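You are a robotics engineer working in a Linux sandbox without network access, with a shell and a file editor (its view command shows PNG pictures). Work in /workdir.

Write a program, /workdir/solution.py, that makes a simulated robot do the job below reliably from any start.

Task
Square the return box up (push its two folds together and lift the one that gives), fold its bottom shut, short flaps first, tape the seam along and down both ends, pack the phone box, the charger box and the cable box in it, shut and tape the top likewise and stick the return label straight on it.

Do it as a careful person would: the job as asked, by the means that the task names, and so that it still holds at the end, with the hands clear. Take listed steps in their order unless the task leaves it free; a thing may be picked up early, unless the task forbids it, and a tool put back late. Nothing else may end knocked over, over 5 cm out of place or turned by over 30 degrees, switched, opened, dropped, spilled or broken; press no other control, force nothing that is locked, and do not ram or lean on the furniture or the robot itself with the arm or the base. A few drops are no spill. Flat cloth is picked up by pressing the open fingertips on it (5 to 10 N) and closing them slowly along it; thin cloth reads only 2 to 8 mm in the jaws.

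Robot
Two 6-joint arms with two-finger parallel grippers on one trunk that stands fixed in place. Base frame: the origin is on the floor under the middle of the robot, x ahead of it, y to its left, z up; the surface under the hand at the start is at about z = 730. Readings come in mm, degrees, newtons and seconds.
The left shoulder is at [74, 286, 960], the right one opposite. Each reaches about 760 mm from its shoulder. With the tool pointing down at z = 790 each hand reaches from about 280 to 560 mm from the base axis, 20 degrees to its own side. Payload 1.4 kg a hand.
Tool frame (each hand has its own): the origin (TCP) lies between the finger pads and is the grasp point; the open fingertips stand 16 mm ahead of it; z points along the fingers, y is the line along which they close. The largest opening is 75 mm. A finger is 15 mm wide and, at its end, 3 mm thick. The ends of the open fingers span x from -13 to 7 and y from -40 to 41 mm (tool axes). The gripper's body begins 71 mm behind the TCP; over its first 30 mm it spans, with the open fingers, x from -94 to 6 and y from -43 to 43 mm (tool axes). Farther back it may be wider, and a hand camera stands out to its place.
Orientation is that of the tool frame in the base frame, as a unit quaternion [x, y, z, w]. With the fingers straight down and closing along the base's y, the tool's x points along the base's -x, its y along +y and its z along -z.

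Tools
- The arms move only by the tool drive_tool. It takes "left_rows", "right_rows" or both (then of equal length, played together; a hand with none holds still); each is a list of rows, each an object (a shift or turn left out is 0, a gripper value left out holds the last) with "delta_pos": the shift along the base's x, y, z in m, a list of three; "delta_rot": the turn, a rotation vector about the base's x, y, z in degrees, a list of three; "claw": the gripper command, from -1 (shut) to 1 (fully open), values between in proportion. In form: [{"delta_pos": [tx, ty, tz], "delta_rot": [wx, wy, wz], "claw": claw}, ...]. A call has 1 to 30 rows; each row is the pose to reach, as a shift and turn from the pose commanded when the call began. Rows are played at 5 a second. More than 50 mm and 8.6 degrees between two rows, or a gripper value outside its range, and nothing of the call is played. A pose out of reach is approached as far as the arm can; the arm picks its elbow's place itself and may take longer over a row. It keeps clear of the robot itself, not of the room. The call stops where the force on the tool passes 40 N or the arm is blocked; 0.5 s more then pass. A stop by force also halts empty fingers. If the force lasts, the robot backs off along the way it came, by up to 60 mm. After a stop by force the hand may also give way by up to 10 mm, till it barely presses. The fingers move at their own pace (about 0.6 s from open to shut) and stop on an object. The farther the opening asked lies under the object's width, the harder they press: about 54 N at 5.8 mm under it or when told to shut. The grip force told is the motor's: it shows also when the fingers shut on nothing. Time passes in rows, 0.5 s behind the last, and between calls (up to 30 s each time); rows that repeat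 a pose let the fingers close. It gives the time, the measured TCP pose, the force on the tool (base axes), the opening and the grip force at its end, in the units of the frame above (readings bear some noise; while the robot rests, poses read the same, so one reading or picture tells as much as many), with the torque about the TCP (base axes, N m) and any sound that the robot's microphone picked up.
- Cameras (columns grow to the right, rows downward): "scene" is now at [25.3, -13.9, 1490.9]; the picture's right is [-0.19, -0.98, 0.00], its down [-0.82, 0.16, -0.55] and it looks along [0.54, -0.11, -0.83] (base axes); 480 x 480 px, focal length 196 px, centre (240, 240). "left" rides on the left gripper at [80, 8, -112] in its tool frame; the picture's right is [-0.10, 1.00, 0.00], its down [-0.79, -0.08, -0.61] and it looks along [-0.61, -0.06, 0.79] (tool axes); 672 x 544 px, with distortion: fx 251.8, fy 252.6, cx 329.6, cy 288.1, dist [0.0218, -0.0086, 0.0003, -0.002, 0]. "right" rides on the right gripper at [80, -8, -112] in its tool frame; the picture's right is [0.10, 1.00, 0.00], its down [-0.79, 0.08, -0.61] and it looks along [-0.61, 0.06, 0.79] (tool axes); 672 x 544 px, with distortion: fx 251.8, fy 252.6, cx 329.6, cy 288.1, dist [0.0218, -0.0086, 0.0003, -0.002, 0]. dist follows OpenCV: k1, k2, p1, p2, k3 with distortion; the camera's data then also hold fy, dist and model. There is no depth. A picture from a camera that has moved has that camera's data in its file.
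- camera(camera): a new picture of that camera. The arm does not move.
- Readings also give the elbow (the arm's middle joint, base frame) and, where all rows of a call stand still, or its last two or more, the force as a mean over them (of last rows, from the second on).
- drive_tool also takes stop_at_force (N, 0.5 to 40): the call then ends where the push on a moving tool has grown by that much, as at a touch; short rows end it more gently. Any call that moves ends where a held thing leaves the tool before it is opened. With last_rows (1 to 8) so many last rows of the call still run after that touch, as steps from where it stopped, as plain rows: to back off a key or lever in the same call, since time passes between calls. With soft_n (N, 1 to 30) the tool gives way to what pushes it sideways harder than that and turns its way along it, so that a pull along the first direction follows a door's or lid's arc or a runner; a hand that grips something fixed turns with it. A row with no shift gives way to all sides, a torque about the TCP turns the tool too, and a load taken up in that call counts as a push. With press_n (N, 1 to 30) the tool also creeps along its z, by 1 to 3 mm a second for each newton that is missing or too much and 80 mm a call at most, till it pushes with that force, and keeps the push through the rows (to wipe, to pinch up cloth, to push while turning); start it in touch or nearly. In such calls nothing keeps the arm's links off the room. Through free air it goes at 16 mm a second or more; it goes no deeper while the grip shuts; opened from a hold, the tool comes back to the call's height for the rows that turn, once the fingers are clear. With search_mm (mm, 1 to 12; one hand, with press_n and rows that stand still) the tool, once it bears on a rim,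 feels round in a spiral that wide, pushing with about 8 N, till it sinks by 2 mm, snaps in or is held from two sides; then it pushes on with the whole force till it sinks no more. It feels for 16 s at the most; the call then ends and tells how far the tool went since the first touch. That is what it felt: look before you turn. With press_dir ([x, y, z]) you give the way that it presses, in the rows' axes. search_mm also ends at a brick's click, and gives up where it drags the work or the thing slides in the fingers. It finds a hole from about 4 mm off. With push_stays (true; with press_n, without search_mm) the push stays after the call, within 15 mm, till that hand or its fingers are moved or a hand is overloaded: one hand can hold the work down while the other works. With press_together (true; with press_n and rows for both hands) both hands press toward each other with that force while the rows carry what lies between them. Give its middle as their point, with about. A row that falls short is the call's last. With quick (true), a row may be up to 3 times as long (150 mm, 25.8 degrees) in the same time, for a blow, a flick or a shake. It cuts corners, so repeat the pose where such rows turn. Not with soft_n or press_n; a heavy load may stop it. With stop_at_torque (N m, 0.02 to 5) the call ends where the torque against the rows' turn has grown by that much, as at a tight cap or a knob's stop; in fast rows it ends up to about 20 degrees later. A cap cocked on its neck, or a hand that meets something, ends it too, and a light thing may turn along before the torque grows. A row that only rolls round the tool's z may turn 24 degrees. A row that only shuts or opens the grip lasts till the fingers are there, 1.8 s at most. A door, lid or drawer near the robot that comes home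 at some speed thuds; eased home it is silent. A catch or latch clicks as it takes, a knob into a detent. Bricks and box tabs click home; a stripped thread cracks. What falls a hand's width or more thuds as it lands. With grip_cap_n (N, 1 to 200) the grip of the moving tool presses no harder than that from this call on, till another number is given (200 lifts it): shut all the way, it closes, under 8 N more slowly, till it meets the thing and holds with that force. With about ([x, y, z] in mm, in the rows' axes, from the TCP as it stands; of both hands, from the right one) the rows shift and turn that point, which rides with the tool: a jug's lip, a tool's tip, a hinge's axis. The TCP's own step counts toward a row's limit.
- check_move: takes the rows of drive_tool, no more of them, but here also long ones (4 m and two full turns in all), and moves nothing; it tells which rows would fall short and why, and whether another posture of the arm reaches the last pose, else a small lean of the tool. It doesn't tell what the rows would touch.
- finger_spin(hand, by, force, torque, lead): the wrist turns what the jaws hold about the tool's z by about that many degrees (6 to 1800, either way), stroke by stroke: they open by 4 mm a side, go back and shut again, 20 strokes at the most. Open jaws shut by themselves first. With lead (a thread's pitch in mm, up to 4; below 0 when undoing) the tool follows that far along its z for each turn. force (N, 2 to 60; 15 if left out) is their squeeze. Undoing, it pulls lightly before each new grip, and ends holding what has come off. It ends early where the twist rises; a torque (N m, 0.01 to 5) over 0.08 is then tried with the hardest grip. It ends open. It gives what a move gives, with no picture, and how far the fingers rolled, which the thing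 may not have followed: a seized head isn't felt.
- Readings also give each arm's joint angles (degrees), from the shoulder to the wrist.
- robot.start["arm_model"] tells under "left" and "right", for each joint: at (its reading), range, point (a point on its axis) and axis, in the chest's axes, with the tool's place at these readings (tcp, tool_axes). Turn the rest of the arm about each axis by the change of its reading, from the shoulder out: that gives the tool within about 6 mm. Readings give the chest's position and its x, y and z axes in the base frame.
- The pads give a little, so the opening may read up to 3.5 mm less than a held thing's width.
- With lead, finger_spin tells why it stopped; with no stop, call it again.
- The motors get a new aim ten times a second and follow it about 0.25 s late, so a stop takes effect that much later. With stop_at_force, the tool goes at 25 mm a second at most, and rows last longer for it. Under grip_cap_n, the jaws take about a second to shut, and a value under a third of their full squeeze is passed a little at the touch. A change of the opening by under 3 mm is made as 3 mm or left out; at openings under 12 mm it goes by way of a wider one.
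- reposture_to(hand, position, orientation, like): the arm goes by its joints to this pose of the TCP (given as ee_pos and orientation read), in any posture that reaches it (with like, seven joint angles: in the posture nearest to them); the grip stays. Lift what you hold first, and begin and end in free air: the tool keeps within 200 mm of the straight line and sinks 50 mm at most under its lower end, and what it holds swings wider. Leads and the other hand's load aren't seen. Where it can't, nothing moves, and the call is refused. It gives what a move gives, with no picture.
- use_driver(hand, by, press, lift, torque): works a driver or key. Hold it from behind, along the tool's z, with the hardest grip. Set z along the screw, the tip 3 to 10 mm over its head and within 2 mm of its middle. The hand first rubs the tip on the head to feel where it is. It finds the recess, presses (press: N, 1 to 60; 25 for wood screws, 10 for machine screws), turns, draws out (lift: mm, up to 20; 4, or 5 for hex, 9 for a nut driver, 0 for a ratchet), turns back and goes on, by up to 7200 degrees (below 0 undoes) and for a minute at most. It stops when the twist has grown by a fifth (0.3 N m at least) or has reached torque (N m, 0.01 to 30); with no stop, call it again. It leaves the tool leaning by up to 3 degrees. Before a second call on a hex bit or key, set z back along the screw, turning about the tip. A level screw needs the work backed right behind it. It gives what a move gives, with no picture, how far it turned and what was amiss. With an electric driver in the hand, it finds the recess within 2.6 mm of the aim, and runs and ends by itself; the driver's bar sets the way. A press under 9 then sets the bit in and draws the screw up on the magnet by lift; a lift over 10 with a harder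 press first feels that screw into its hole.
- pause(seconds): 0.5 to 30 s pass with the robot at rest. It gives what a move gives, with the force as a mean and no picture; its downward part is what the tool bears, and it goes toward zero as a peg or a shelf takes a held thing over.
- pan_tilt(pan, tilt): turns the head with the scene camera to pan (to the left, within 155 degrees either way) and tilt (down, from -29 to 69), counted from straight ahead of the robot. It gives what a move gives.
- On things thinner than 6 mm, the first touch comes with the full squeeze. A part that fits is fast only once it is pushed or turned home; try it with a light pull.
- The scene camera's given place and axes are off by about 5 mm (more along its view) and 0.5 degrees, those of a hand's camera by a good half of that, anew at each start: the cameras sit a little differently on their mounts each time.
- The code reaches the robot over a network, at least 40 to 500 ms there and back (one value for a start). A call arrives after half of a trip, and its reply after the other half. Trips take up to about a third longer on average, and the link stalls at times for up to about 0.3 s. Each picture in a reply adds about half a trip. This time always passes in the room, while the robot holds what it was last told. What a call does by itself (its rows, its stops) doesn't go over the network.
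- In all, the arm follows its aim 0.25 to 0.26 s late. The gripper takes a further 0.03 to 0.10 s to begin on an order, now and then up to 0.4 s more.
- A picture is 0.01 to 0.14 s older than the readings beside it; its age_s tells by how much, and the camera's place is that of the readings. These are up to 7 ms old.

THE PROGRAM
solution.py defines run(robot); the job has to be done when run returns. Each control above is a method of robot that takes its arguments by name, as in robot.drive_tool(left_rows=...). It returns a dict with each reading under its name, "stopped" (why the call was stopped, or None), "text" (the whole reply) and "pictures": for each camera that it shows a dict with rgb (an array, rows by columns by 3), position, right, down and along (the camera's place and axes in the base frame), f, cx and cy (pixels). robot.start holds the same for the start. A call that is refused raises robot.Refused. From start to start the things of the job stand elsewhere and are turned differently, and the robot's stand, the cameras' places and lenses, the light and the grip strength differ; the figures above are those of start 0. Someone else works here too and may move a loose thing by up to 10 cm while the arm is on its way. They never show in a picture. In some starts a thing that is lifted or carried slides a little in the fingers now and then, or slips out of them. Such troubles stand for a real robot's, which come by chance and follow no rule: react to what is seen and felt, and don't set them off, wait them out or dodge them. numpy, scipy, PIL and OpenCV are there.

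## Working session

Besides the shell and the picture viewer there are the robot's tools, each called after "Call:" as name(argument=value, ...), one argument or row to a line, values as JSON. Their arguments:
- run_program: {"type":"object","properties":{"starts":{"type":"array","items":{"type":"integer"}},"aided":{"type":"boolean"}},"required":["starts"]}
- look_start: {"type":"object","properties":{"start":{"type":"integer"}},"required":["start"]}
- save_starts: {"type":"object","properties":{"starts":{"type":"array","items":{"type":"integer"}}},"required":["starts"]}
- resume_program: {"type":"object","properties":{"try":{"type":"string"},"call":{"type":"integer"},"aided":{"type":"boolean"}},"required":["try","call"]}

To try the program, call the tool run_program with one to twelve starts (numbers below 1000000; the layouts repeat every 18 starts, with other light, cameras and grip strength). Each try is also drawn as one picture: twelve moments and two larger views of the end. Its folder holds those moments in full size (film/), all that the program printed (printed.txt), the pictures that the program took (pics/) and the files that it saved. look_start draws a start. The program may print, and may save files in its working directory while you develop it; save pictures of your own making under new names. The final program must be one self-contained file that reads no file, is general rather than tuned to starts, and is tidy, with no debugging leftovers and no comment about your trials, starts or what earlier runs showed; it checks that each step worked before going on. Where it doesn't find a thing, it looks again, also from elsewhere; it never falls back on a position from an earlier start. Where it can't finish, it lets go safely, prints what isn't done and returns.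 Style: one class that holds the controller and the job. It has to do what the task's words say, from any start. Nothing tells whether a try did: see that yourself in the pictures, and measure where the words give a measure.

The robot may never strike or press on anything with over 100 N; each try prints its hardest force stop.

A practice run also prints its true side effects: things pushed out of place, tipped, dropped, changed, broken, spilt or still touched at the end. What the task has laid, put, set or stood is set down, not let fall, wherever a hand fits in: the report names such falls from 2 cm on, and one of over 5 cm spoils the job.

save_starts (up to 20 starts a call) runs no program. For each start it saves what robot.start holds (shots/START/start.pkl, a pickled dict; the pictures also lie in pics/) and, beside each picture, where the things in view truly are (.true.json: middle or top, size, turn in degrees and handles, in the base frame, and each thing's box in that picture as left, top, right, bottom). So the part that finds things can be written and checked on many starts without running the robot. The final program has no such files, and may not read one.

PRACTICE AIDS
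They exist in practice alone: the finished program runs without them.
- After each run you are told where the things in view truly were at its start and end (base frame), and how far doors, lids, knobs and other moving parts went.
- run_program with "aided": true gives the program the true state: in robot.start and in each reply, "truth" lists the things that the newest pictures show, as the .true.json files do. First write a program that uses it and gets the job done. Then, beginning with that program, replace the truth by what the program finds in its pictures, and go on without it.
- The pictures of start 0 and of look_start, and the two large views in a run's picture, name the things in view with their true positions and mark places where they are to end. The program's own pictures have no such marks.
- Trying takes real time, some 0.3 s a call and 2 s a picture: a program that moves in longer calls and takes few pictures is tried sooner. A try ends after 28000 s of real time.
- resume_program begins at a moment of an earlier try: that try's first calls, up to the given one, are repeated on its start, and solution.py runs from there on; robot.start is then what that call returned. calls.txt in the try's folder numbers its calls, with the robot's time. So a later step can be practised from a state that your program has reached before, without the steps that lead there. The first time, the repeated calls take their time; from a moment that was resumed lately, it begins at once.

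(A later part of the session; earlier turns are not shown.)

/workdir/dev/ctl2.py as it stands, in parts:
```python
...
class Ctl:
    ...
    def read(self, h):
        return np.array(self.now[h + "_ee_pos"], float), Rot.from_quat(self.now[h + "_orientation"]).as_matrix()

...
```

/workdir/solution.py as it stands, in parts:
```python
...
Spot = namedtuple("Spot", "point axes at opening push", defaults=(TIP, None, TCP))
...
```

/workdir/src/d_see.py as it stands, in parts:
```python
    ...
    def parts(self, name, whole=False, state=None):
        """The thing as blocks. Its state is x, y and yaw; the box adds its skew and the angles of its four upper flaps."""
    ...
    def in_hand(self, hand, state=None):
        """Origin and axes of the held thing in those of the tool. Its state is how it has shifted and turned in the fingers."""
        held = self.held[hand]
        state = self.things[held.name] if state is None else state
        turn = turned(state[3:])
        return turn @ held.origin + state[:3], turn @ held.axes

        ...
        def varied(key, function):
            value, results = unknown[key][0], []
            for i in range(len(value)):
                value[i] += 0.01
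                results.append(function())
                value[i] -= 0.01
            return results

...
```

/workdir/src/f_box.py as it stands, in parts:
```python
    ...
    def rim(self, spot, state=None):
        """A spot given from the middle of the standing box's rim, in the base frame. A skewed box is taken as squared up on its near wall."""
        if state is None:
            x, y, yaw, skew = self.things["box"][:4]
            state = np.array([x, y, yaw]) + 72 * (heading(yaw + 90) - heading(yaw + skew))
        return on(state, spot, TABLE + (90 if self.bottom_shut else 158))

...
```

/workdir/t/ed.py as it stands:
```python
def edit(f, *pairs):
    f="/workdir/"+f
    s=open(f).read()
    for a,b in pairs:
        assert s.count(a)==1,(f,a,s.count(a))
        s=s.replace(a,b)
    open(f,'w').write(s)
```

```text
truly, parts that move: return box back bottom flap turns from 90 (shut) to 0 (open) degrees: 0 at the start, -28.9 to 90.2 on the way, 90 at the end; return box right bottom flap turns from 90 (shut) to 0 (open) degrees: -0 at the start, -0 to 112.1 on the way, 89.7 at the end; return box front bottom flap turns from 90 (shut) to 0 (open) degrees: 0 at the start, -0.5 to 90.3 on the way, 90 at the end; return box back wall turns from 90 (shut) to 0 (open) degrees: 178 at the start, 45 to 178 on the way, 90.1 at the end; return box left bottom flap turns from 90 (shut) to 0 (open) degrees: 0 at the start, 0 to 117.1 on the way, 89.7 at the end; return box left wall turns from 90 (shut) to 0 (open) degrees: 2 at the start, 2 to 135 on the way, 89.9 at the end; return box back top flap turns from 90 (shut) to 0 (open) degrees: 0 at the start, -10.5 to 90.3 on the way, 89.9 at the end; return box front top flap turns from 90 (shut) to 0 (open) degrees: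 0 at the start, -21.5 to 89.9 on the way, 89.9 at the end
@ survey0 0 @ square_up0 53 @ stand_up0 181 @ crease0 199 @ seal0 268 @ lay_down0 333 @ stand_up1 350 @ phone0 368 @ charger0 389 @ cable0 410 @ crease1 431 @ seal1 517 @ peel_label0 581 @ lay_label0 599 @ press_label0 613 @ put_gun_back0 629 The box is folded, packed, taped and labelled.
end 645 t1212 cpu 52 pics 138 17:35:47 18:08:59

start 1030: the program ran to its end; ended at 1161 s after 630 calls; force stops 0; side effects: none; picture: runs/125_start1030/film.png
truly, at the start (base frame, mm): return box middle [341.0, -73.0, 732.0], turned -82.0 degrees; phone box middle [506.0, 110.0, 745.0], turned 86.0 degrees; return box inside top [302.0, -79.0, 803.0], turned -82.0 degrees; charger box middle [549.0, -111.0, 747.0], turned -92.0 degrees; cable box middle [376.0, 122.0, 743.0], turned -51.0 degrees; return label middle [632.0, 188.0, 805.0], turned -57.0 degrees; return box back bottom flap middle [281.0, -223.0, 741.0], turned to 0.0 degrees (shut 90.0, open 0.0); return box back wall middle [361.0, -211.0, 741.0], turned to 178.0 degrees (shut 90.0, open 0.0); return box front bottom flap middle [260.0, -85.0, 732.0], turned to 0.0 degrees (shut 90.0, open 0.0); return box left bottom flap middle [261.0, -59.0, 738.0], turned to 0.0 degrees (shut 90.0, open 0.0); return box left wall middle [337.0, -48.0, 738.0], turned to 2.0 degrees (shut 90.0, open 0.0); return box back top flap middle [442.0, -200.0, 741.0], turned to 0.0 degrees (shut 90.0, open 0.0); return box front top flap middle [421.0, -61.0, 732.0], turned to 0.0 degrees (shut 90.0, open 0.0); return box left top flap middle [414.0, -37.0, 738.0], turned to 0.0 degrees (shut 90.0, open 0.0); red tape gun middle [473.0, -407.0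, 759.0], turned 5.0 degrees; label feeder middle [654.0, 203.0, 767.0], turned -57.0 degrees
truly, at the end (base frame, mm): return box middle [484.0, -98.0, 777.0], turned -48.0 degrees; return label middle [452.0, -139.0, 825.0], turned -138.0 degrees; red tape gun middle [469.0, -411.0, 759.0], turned 5.0 degrees; return box back top flap middle [404.0, -170.0, 823.0], turned to 90.1 degrees (shut 90.0, open 0.0)
truly, parts that move: return box back bottom flap turns from 90 (shut) to 0 (open) degrees: 0 at the start, -27.3 to 90.2 on the way, 90 at the end; return box back wall turns from 90 (shut) to 0 (open) degrees: 178 at the start, 45 to 178 on the way, 90.2 at the end; return box front bottom flap turns from 90 (shut) to 0 (open) degrees: 0 at the start, -0.6 to 90.3 on the way, 90 at the end; return box left bottom flap turns from 90 (shut) to 0 (open) degrees: 0 at the start, 0 to 116.5 on the way, 89.7 at the end; return box left wall turns from 90 (shut) to 0 (open) degrees: 2 at the start, 2 to 135 on the way, 89.8 at the end; return box back top flap turns from 90 (shut) to 0 (open) degrees: 0 at the start, -10.5 to 90.3 on the way, 90.1 at the end; return box front top flap turns from 90 (shut) to 0 (open) degrees: 0 at the start, -19.1 to 90.3 on the way, 90.2 at the end; return box left top flap turns from 90 (shut) to 0 (open) degrees: 0 at the start, 0 to 103.4 on the way, 89.9 at the end
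@ survey0 0 @ square_up0 53 @ stand_up0 164 @ crease0 182 @ seal0 251 @ lay_down0 316 @ stand_up1 333 @ phone0 351 @ charger0 372 @ cable0 394 @ crease1 415 @ seal1 501 @ peel_label0 566 @ lay_label0 584 @ press_label0 598 @ put_gun_back0 614 The box is folded, packed, taped and labelled.
end 630 t1161 cpu 51 pics 134 17:36:57 18:10:02

start 1031: the program ran to its end; ended at 1256 s after 687 calls; force stops 0; side effects: none; picture: runs/125_start1031/film.png
truly, at the start (base frame, mm): phone box middle [298.0, -109.0, 745.0], turned 94.0 degrees; return box inside top [457.0, -273.0, 803.0], turned -72.0 degrees; charger box middle [418.0, -69.0, 747.0], turned -60.0 degrees; cable box middle [571.0, -59.0, 743.0], turned -82.0 degrees; return label middle [655.0, -45.0, 805.0], turned -90.0 degrees; return box left bottom flap middle [413.0, -261.0, 738.0], turned to 0.0 degrees (shut 90.0, open 0.0); return box front bottom flap middle [418.0, -286.0, 732.0], turned to 0.0 degrees (shut 90.0, open 0.0); return box left wall middle [487.0, -237.0, 738.0], turned to 2.0 degrees (shut 90.0, open 0.0); return box back bottom flap middle [461.0, -419.0, 741.0], turned to 0.0 degrees (shut 90.0, open 0.0); return box back wall middle [538.0, -394.0, 741.0], turned to 178.0 degrees (shut 90.0, open 0.0); return box left top flap middle [561.0, -213.0, 738.0], turned to 0.0 degrees (shut 90.0, open 0.0); return box front top flap middle [572.0, -235.0, 732.0], turned to 0.0 degrees (shut 90.0, open 0.0); return box back top flap middle [616.0, -368.0, 741.0], turned to 0.0 degrees (shut 90.0, open 0.0)
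truly, at the end (base frame, mm): return box middle [487.0, -221.0, 777.0], turned -48.0 degrees; return label middle [453.0, -258.0, 825.0], turned -139.0 degrees; return box back top flap middle [407.0, -293.0, 823.0], turned to 90.0 degrees (shut 90.0, open 0.0); return box right top flap middle [475.0, -314.0, 819.0], turned to 89.7 degrees (shut 90.0, open 0.0); return box back wall middle [381.0, -317.0, 777.0], turned to 90.2 degrees (shut 90.0, open 0.0); return box right wall middle [499.0, -341.0, 777.0], turned to 89.8 degrees (shut 90.0, open 0.0); return box left top flap middle [393.0, -223.0, 819.0], turned to 89.7 degrees (shut 90.0, open 0.0); return box front top flap middle [461.0, -245.0, 823.0], turned to 90.0 degrees (shut 90.0, open 0.0); red tape gun middle [516.0, -650.0, 759.0], turned 33.0 degrees
truly, parts that move: return box left bottom flap turns from 90 (shut) to 0 (open) degrees: 0 at the start, 0 to 117.1 on the way, 89.7 at the end; return box front bottom flap turns from 90 (shut) to 0 (open) degrees: 0 at the start, -0.8 to 90.3 on the way, 90 at the end; return box left wall turns from 90 (shut) to 0 (open) degrees: 2 at the start, 2 to 135 on the way, 89.8 at the end; return box back bottom flap turns from 90 (shut) to 0 (open) degrees: 0 at the start, -28 to 90.2 on the way, 90 at the end; return box back wall turns from 90 (shut) to 0 (open) degrees: 178 at the start, 45 to 178 on the way, 90.2 at the end; return box left top flap turns from 90 (shut) to 0 (open) degrees: 0 at the start, 0 to 103.4 on the way, 89.7 at the end; return box front top flap turns from 90 (shut) to 0 (open) degrees: 0 at the start, -20.8 to 90.1 on the way, 90 at the end; return box back top flap turns from 90 (shut) to 0 (open) degrees: 0 at the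 start, -10.8 to 90.3 on the way, 90 at the end
@ survey0 0 @ square_up0 53 @ stand_up0 206 @ crease0 224 @ seal0 293 @ lay_down0 358 @ stand_up1 375 @ phone0 393 @ charger0 414 @ cable0 436 @ crease1 457 @ seal1 543 @ peel_label0 608 @ lay_label0 641 @ press_label0 655 @ put_gun_back0 671 The box is folded, packed, taped and labelled.
end 687 t1256 cpu 58 pics 150 17:36:54 18:11:28
```

```bash
cd /workdir && cp -r src tmp/src_125 && cat mk && ./mk && wc -l solution.py && python3 -m pyflakes solution.py 2>&1 | head; python3 -c "import ast;ast.parse(open('solution.py').read())"; grep -n "pickle\|open(\|note(\|share\|import " solution.py
```

```text
#!/bin/bash
# mk [script]: build solution.py, with a dev script or plain
cd /workdir
if [ -n "$1" ]; then cat src/[a-y]_*.py t/devtail.py t/$1.py > solution.py; else cat src/[a-z]_*.py | grep -v 'self.note(\|self.share' > solution.py; fi
python3 -m py_compile solution.py && wc -l solution.py
1889 solution.py
1889 solution.py
python3.13: No module named pyflakes
6:import contextlib
7:import functools
8:import heapq
9:import itertools
10:from collections import Counter, namedtuple
11:from types import SimpleNamespace
13:import cv2
14:import numpy as np
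15:from scipy.spatial.distance import cdist
16:from scipy.spatial.transform import Rotation
208:    share = np.maximum(0, 1 - np.abs(place[:, None] - np.arange(5)))
210:    centres = np.concatenate([on_hand, share @ points], -2)
253:FITS = 0.55          # the share of a thing's outline that the pictures must bear out
997:        """Fit a thing to the views from within reach and swing of its place; give the share of its outline that they bear out."""
1327:        for share in (self.latitude, 1, 1, 1):
1328:            if near(self.things["box"], goal, np.multiply(slack, share)):
1622:        def tips(share, height, away=0, squeeze=0):
1625:            level = turned(-14 * (1 - share) * Z) @ frame(sin(74) * X - cos(74) * Z, -X)
1628:            return [on(start + share * (LYING - start), spot) for spot in (left, right)]
1638:        play([tips(share, np.interp(share, np.linspace(0, 1, 5), (102, 142, 169, 182, 179)), 0, 5) for share in np.linspace(0, 1, 17)[1:]], rows=2)
```

```bash
cd /workdir && cat > t/unused.py <<'EOF'
import ast,re,sys
src=open('solution.py').read()
tree=ast.parse(src)
# unused locals
for fn in ast.walk(tree):
    if isinstance(fn,ast.FunctionDef):
        st={};ld=set()
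        for n in ast.walk(fn):
            if isinstance(n,ast.Name):
                if isinstance(n.ctx,ast.Store): st.setdefault(n.id,n.lineno)
                else: ld.add(n.id)
        for k,l in st.items():
            if k not in ld and k!='_': print('unused local',fn.name,k,l)
        for a in fn.args.args+fn.args.kwonlyargs:
            if a.arg not in ld and a.arg not in('self','_'): print('unused arg',fn.name,a.arg,fn.lineno)
        if len(re.findall(r'\b'+fn.name+r'\b',src))<2: print('unused fn',fn.name)
for n in tree.body:
    if isinstance(n,ast.Assign):
        for t in ast.walk(n):
            if isinstance(t,ast.Name) and isinstance(t.ctx,ast.Store) and len(re.findall(r'\b'+t.id+r'\b',src))<2: print('unused const',t.id)
at=set(re.findall(r'self\.(\w+)',src))
for a in at:
    if len(re.findall(r'\b'+a+r'\b',src))<2: print('attr once',a)
print([n.name for n in tree.body if isinstance(n,ast.ClassDef)])
EOF
python3 t/unused.py; grep -n 'self.note(\|self.share' src/*.py | cut -c1-170
```

```text
unused fn run
unused fn __init__
unused local seek row 835
unused local fit parts 904
unused local pack origin 1655
unused local place origin 1655
['Packer']
src/d_see.py:301:        self.share = on_edge / max(in_sight, 20), in_sight
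src/e_hand.py:94:            self.note("slid", *short.values())
src/e_hand.py:241:            self.note("down")
src/f_box.py:74:            self.note("touch")
src/f_box.py:78:            self.note("sq", angle)
src/f_box.py:108:        self.note("at")
src/f_box.py:111:        self.note("bite")
src/f_box.py:156:        self.note("short")
src/f_box.py:185:        self.note("held")
src/f_box.py:195:        self.note("pinched")
src/f_box.py:197:        self.note("long")
src/f_box.py:244:        self.note("roll", pose, self.trim.round())
src/f_box.py:255:        self.note("hold")
src/f_box.py:269:        self.note("ready")
src/f_box.py:322:            self.note("tape", len(facing), more.min(1).round(2))
src/f_box.py:355:        self.note("hung")
src/f_box.py:358:        self.note("down")
src/f_box.py:389:        self.note("over")
src/f_box.py:392:        self.note("down")
src/f_box.py:395:        self.note("packed")
src/f_box.py:400:        self.note("inbox", name, "%.2f %d" % self.share)
src/f_box.py:410:        self.note("seat", name, seat.round(1), *["%.2f" % f for f in (fits[8][0], max(fit[0] for fit in fits[:7] + fits[10:]))])
src/f_box.py:451:        self.note("before")
src/f_box.py:453:        self.note("in")
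src/f_box.py:471:        self.note("over")
src/f_box.py:473:        self.note("laid")
src/g_job.py:95:            self.note("review", name, *["%.2f %d %s;" % (fit[0], fit[1], ints(fit[2])) for fit in fits])
src/g_job.py:120:        self.note("review", *["%.2f %s %s;" % (fit[0], fit[1][0], ints(fit[3][3:])) for fit in sorted(fits, key=lambda fit: -fit[0])[:2]])
```

```bash
cd /workdir && sed -n 828,845p solution.py; echo ...; sed -n 898,912p solution.py; echo ...; sed -n 1648,1700p solution.py; grep -n "in_sight\|on_edge" solution.py
```

```text
        state, step = self.things[name], max(reach / 8, 3.0)
        shifts = np.array(list(itertools.product(*[np.arange(-reach, reach + 1, step)] * 2, [0])))
        turns, middle = np.linspace(-swing, swing, 2 * int(swing / 5) + 3), np.array([*state[:2], 0])
        score = np.zeros((len(turns), len(shifts))) - 0.5 * np.linalg.norm(shifts, axis=1) / reach - 0.5 * np.abs(turns[:, None]) / swing
        for view in views:
            marks, eye = self.marks(name, view, 5 if view.camera == "scene" else 20), self.eye(view)
            pairs = (marks.points + np.array([-1, 1])[:, None, None] * (step + 2) * marks.out)[:, marks.outer] - middle
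            for row, turn in zip(score, turns):
                inner, outer = project(view, eye, (pairs @ turned(turn * Z).T + middle)[:, None] + shifts[:, None])
                row += np.nan_to_num(contrast(view, self.colour(name), inner, outer), nan=0.25).sum(1)
        turn, shift = np.unravel_index(score.argmax(), score.shape)
        state[:3] += *shifts[shift, :2], turns[turn]
        return score.max()

    def align(self, view, names):
        """Turn the view's camera till the things' outlines fit it."""
        for span, step in ((7, 1.4), (1.4, 0.7)):
            (position, axes), nods = self.eye(view), np.arange(-span, span + 0.1, step)
...
        for reach in reaches:
            rows, misses, weights, tally = [], [], [], {name: np.zeros((len(views), 2)) for name in spreads}
            shapes = {name: (self.parts(name), varied(name, lambda: self.parts(name))) for name in spreads}
            for index, view in enumerate(views):
                eye, span = self.eye(view), max(1.5, reach / 2) if view.camera == "scene" else reach
                eyes = {key: varied(key, lambda: self.eye(view)) for key in (index, ("mount", view.camera), ("offset", view.camera)) if key in unknown}
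                for name, (parts, others) in shapes.items():
                    marks = self.marks(name, view, 3 if view.camera == "scene" else 6)
                    pixels = project(view, eye, marks.points)
                    normals = project(view, eye, marks.points + marks.out) - pixels
                    tangents = project(view, eye, marks.points + np.cross(marks.out, marks.points - eye[0]) / 300) - pixels
                    tangents /= np.linalg.norm(tangents, axis=1, keepdims=True) + 1e-9
                    normals -= tangents * (normals * tangents).sum(1, keepdims=True)
                    normals /= np.linalg.norm(normals, axis=1, keepdims=True) + 1e-9
                    miss, clear = find_edges(view, self.colour(name), pixels, normals, marks.outer, span)
...
        def choose():
            grasp = self.packing_grasp(name)
            if not grasp:
                raise RuntimeError(f"the {name} cannot be taken where it lies")
            return "left", grasp

        def place(turn):
            origin, axes = self.in_hand("left")
            return np.array([*self.rim(Spot(u * X + w * Y, axes)).point[:2], self.things["box"][2] + turn - bearing(axes[0])])

        def over(turn):
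            return self.holding("left", place(turn), TABLE + 184)

        u, w, turns, floor = PACKING[name][2:]
        self.bring_box(FILLING, (13, 5))
        if not self.packing_grasp(name):
            self.clear_table()
        self.take(name, choose)
        self.shift("left", HOVER * Z, step=20)
        self.check_seat(name)
        turn = max(turns, key=lambda turn: self.leeway("left", over(turn)))
        self.travel("left", over(turn))
        self.look("box")
        self.go(step=25, left=[over(turn), self.holding("left", place(turn), TABLE + floor + 25)])
        self.expect("left", 18, "its way into the box")
        self.lower("left", place(turn), TABLE + floor, ITEMS[name][1] + 8)
        self.shift("left", (175 - floor) * Z, step=25)
        self.lie[name] = PACKED
        if self.measure(name, [self.picture("left")], 20, 10) < FITS:
            raise RuntimeError(f"the {name} is not to be seen in the box")
        del self.things[name]

    def check_seat(self, name):
        """Make sure that a lifted item sits in the left hand as it was meant to be taken."""
        view, fits = self.picture("left"), []
        for off in range(-96, 97, 12):
            self.things[name] = np.r_[off * self.held["left"].axes[:, 0], 0, 0, 0]
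            fits.append((self.measure(name, [view], 24, 12) - 0.12 * bool(off), self.things[name]))
        seat, self.things[name] = max(fits, key=lambda fit: fit[0])[1], np.zeros(6)
        if np.linalg.norm(seat[:3]) > 11 or np.linalg.norm(seat[3:]) > 9:
            raise RuntimeError(f"the {name} sits askew in the fingers")

    # ------------------------------------------------------------ the label
    def label_fits(self, place, swivel):
        """Whether, with the box at this place and the fingers turned so far on the label, it can be peeled and stuck."""
        others = self.obstacles(but=["box", "label"])
        return (self.can_reach("left", [self.rim(spot, place) for spot in laying(swivel)[::2]], self.obstacles(but=["box"]))
                and self.can_reach("right", [self.rim(dab(*pose), place) for pose in ((45, 24, 14), (39, 0, 60), (-45, 24, 14))], others)
                and self.can_reach("left", peeling(self.things["label"], swivel), others + self.parts("box", True, np.r_[place, self.things["box"][3:]])))

    def plan_label(self):
        """A place for the box and a turn of the fingers on the label that leave room for the errors of sliding."""
        state = self.things["box"]
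1009:        on_edge, in_sight = self.fit(views, {name: spread}, spans)[name].sum(0)
1010:        return on_edge / max(in_sight, 50 if name == "gun" else 20)
```

```bash
cd /workdir && sed -n 912,945p solution.py
```

```text
                    miss, clear = find_edges(view, self.colour(name), pixels, normals, marks.outer, span)
                    tally[name][index] = ((clear > 0.3) & (np.abs(miss) < 1.5) & marks.outer).sum(), (~np.isnan(clear) & marks.outer).sum()
                    row = np.zeros((len(pixels), ends[-1]))
                    changed = {key: [project(view, other, marks.points) for other in eyes[key]] for key in eyes}
                    changed[name] = [project(view, eye, points_of(marks, other)) for other in others]
                    for key, results in changed.items():
                        row[:, slots[key]] = ((np.array(results) - pixels) * normals).sum(-1).T / 0.01
                    use = clear > 0.1
                    rows, misses, weights = rows + [row[use]], misses + [np.c_[miss, np.full(len(miss), span)][use]], weights + [clear[use]]
            rows, (misses, spans), weights = np.vstack(rows), np.vstack(misses).T, np.concatenate(weights)
            off, spread = (np.concatenate([part(*entry) for entry in unknown.values()]) for part in (lambda v, m, s: v - m, lambda v, m, s: s))
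            change, loose = np.zeros(ends[-1]), np.zeros(ends[-1])
            for index in range(len(views)):
                loose[slots[index]] = 0.1
            for scale in (2, 1, 0.5, 0.3, 0.3):
                trust = 0.3 * weights / (1 + ((misses - rows @ change) / (scale * spans)) ** 2) ** 2
                firm = 1 / (spread ** 2 + loose * (off + change) ** 2 + 1e-8)
                change = np.linalg.solve(rows.T @ (rows * trust[:, None]) + np.diag(firm), rows.T @ (trust * misses) - firm * off)
            for key, (value, _, _) in unknown.items():
                value += change[slots[key]]
        return tally

    def discover(self, name, view):
        """Look for a thing all over the table in one view; tell whether it was found."""
        state, fit = self.find(name, view)
        if fit > 0.45:
            self.things[name] = np.r_[state, 2, 0, 0, 0, 0] if name == "box" else state
            self.seek(name, [view], 12, 90 if name == "charger" else 12)
        return fit > 0.45

    def find_leaflet(self, view):
        """Search along the back of the table for the leaflet that stands there."""
        trials, back = [], balls_of([self.table])[:, 0].max()
        for y in range(-500, 201, 100):
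```

```bash
cd /workdir && cat > t/e1.py <<'EOF'
from ed import edit
edit('src/d_see.py',
 ("shapes = {name: (self.parts(name), varied(name, lambda: self.parts(name))) for name in spreads}","shapes = {name: varied(name, lambda: self.parts(name)) for name in spreads}"),
 ("for name, (parts, others) in shapes.items():","for name, others in shapes.items():"))
edit('src/f_box.py',
 ("""            origin, axes = self.in_hand("left")
            return np.array([*self.rim(Spot(u * X""","""            axes = self.in_hand("left")[1]
            return np.array([*self.rim(Spot(u * X"""))
EOF
PYTHONPATH=t python3 t/e1.py; grep -n "shapes" src/d_see.py; ./mk; python3 t/unused.py; sed -n 1,30p solution.py; tail -60 solution.py
```

```text
191:            shapes = {name: varied(name, lambda: self.parts(name)) for name in spreads}
195:                for name, others in shapes.items():
1889 solution.py
unused fn run
unused fn __init__
unused local seek row 835
['Packer']
"""Square up, fold, tape, pack and label a return box with two soft arms.

Lengths are in mm, angles in degrees, forces in N, all in the base frame.
For the box, u runs along its long walls to the robot's right and w across them, away from it.
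"""
import contextlib
import functools
import heapq
import itertools
from collections import Counter, namedtuple
from types import SimpleNamespace

import cv2
import numpy as np
from scipy.spatial.distance import cdist
from scipy.spatial.transform import Rotation

X, Y, Z = np.eye(3)
TABLE, TABLE_WIDTH = 730.0, 1200

# ---------------------------------------------------------------- the robot
HANDS = ("left", "right")
CAMERAS = ("scene", *HANDS)
BASES = {"left": np.array([60, 300, 960.0]), "right": np.array([60, -300, 960.0])}
OTHER = {"left": "right", "right": "left"}
LIMITS = np.array([[-148, 173], [-88, 118], [20, 175], [-88, 88], [2, 178], [-118, 118]], float)
STIFFNESS = np.array([80, 80, 80, 10, 10, 10.0])      # N m per radian between command and reading
FLEX = np.array([0.0, 0.03, 0.03, 0.68, 0.5, 0.5])    # degrees per N m between reading and link
OFFSETS = np.array([0, 0.3, -0.5, 1.2, 0, 0]), np.array([0.5, 0.4, 0.5, 2.3, 1.2, 2.2])    # of the readings: mean and spread
ZEROED = np.array([0, 36, 89, 53, 86, 2.0])           # the posture in which the offsets do not move the TCP
                if not self.held[hand] and not has_label and self.opening[hand] < self.width(hand) + 1:
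                    self.grip(hand, min(OPEN, self.width(hand) + 22))
                rest = self.aim[hand]
                retreats = [above(rest, rise, back) for rise, back in ((50, 0),) * bool(self.held[hand]) + ((25, 55), (0, 55), (40, 0), (0, 25))]
                self.go(step=15, **{hand: next((spot for spot in retreats if self.leeway(hand, spot) > 4), rest)})
        for hand in HANDS:
            with contextlib.suppress(RuntimeError):
                if self.held[hand]:
                    self.carry(hand, self.held[hand].source, 30)

    def review(self):
        """Look the table over for whatever may have moved."""
        if not self.surveyed:
            return
        self.park()
        view, lost = self.picture("scene"), {}
        for name in (*ITEMS, "gun"):
            if name in self.things and name not in self.carried():
                lost[name] = self.things[name].copy()
                if self.measure(name, [view], 10, 8) > FITS:
                    del lost[name]
                else:
                    del self.things[name]
        for name, state in lost.items():
            fits = [(0.4, self.lie[name], state)]
            for self.lie[name] in LIES[name]:
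                self.things[name] = state.copy()
                reach = 40 if self.discover(name, view) and name in ITEMS else 130
                for self.things[name] in self.things[name] + np.outer((0, 180), Z):
                    fits.append((self.measure(name, [view], reach, 90) - 0.04 * bool(self.lie[name]), self.lie[name], self.things[name]))
            _, self.lie[name], self.things[name] = max(fits, key=lambda fit: fit[0])
        self.review_box()
        for name in ITEMS:
            if name in self.things and name not in self.carried() and self.in_box(self.things[name]):
                del self.things[name]

    def in_box(self, state):
        inside = np.abs((state[:3] - self.things["box"][:3]) @ turned(self.things["box"][2] * Z))[:2] < (95, 70)
        return self.bottom_shut and self.stance == "standing" and inside.all()

    def review_box(self):
        """Find out how the box stands and how far it is folded."""
        self.watch()
        views, known, shut = [self.picture(camera) for camera in CAMERAS], self.things["box"], self.bottom_shut
        forms = [(self.stance, shut, known[3:])]
        if self.sealed:
            forms += [("lying", True, (90, 0, 0, 0, 0))] * (not shut)
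        else:
            forms += [("lying", shut, (skew, 0, 0, 0, 0)) for skew in ((90,) if shut else (2, 25, 55, 85))]
            forms += [("standing", shut, (90 if shut or any(flaps) else 82, *flaps)) for flaps in FOLDS]
        fits = []
        for self.stance, self.bottom_shut, form in forms:
            self.things["box"] = np.r_[known[:3], form]
            fits.append((self.measure("box", views, 150, 60) + 0.03 * (not fits), self.stance, self.bottom_shut, self.things["box"]))
        _, self.stance, self.bottom_shut, self.things["box"] = max([(FITS, forms[0][0], shut, known), *fits], key=lambda fit: fit[0])
        self.sealed &= self.stance == "standing"


def run(robot):
    Packer(robot).work()
```

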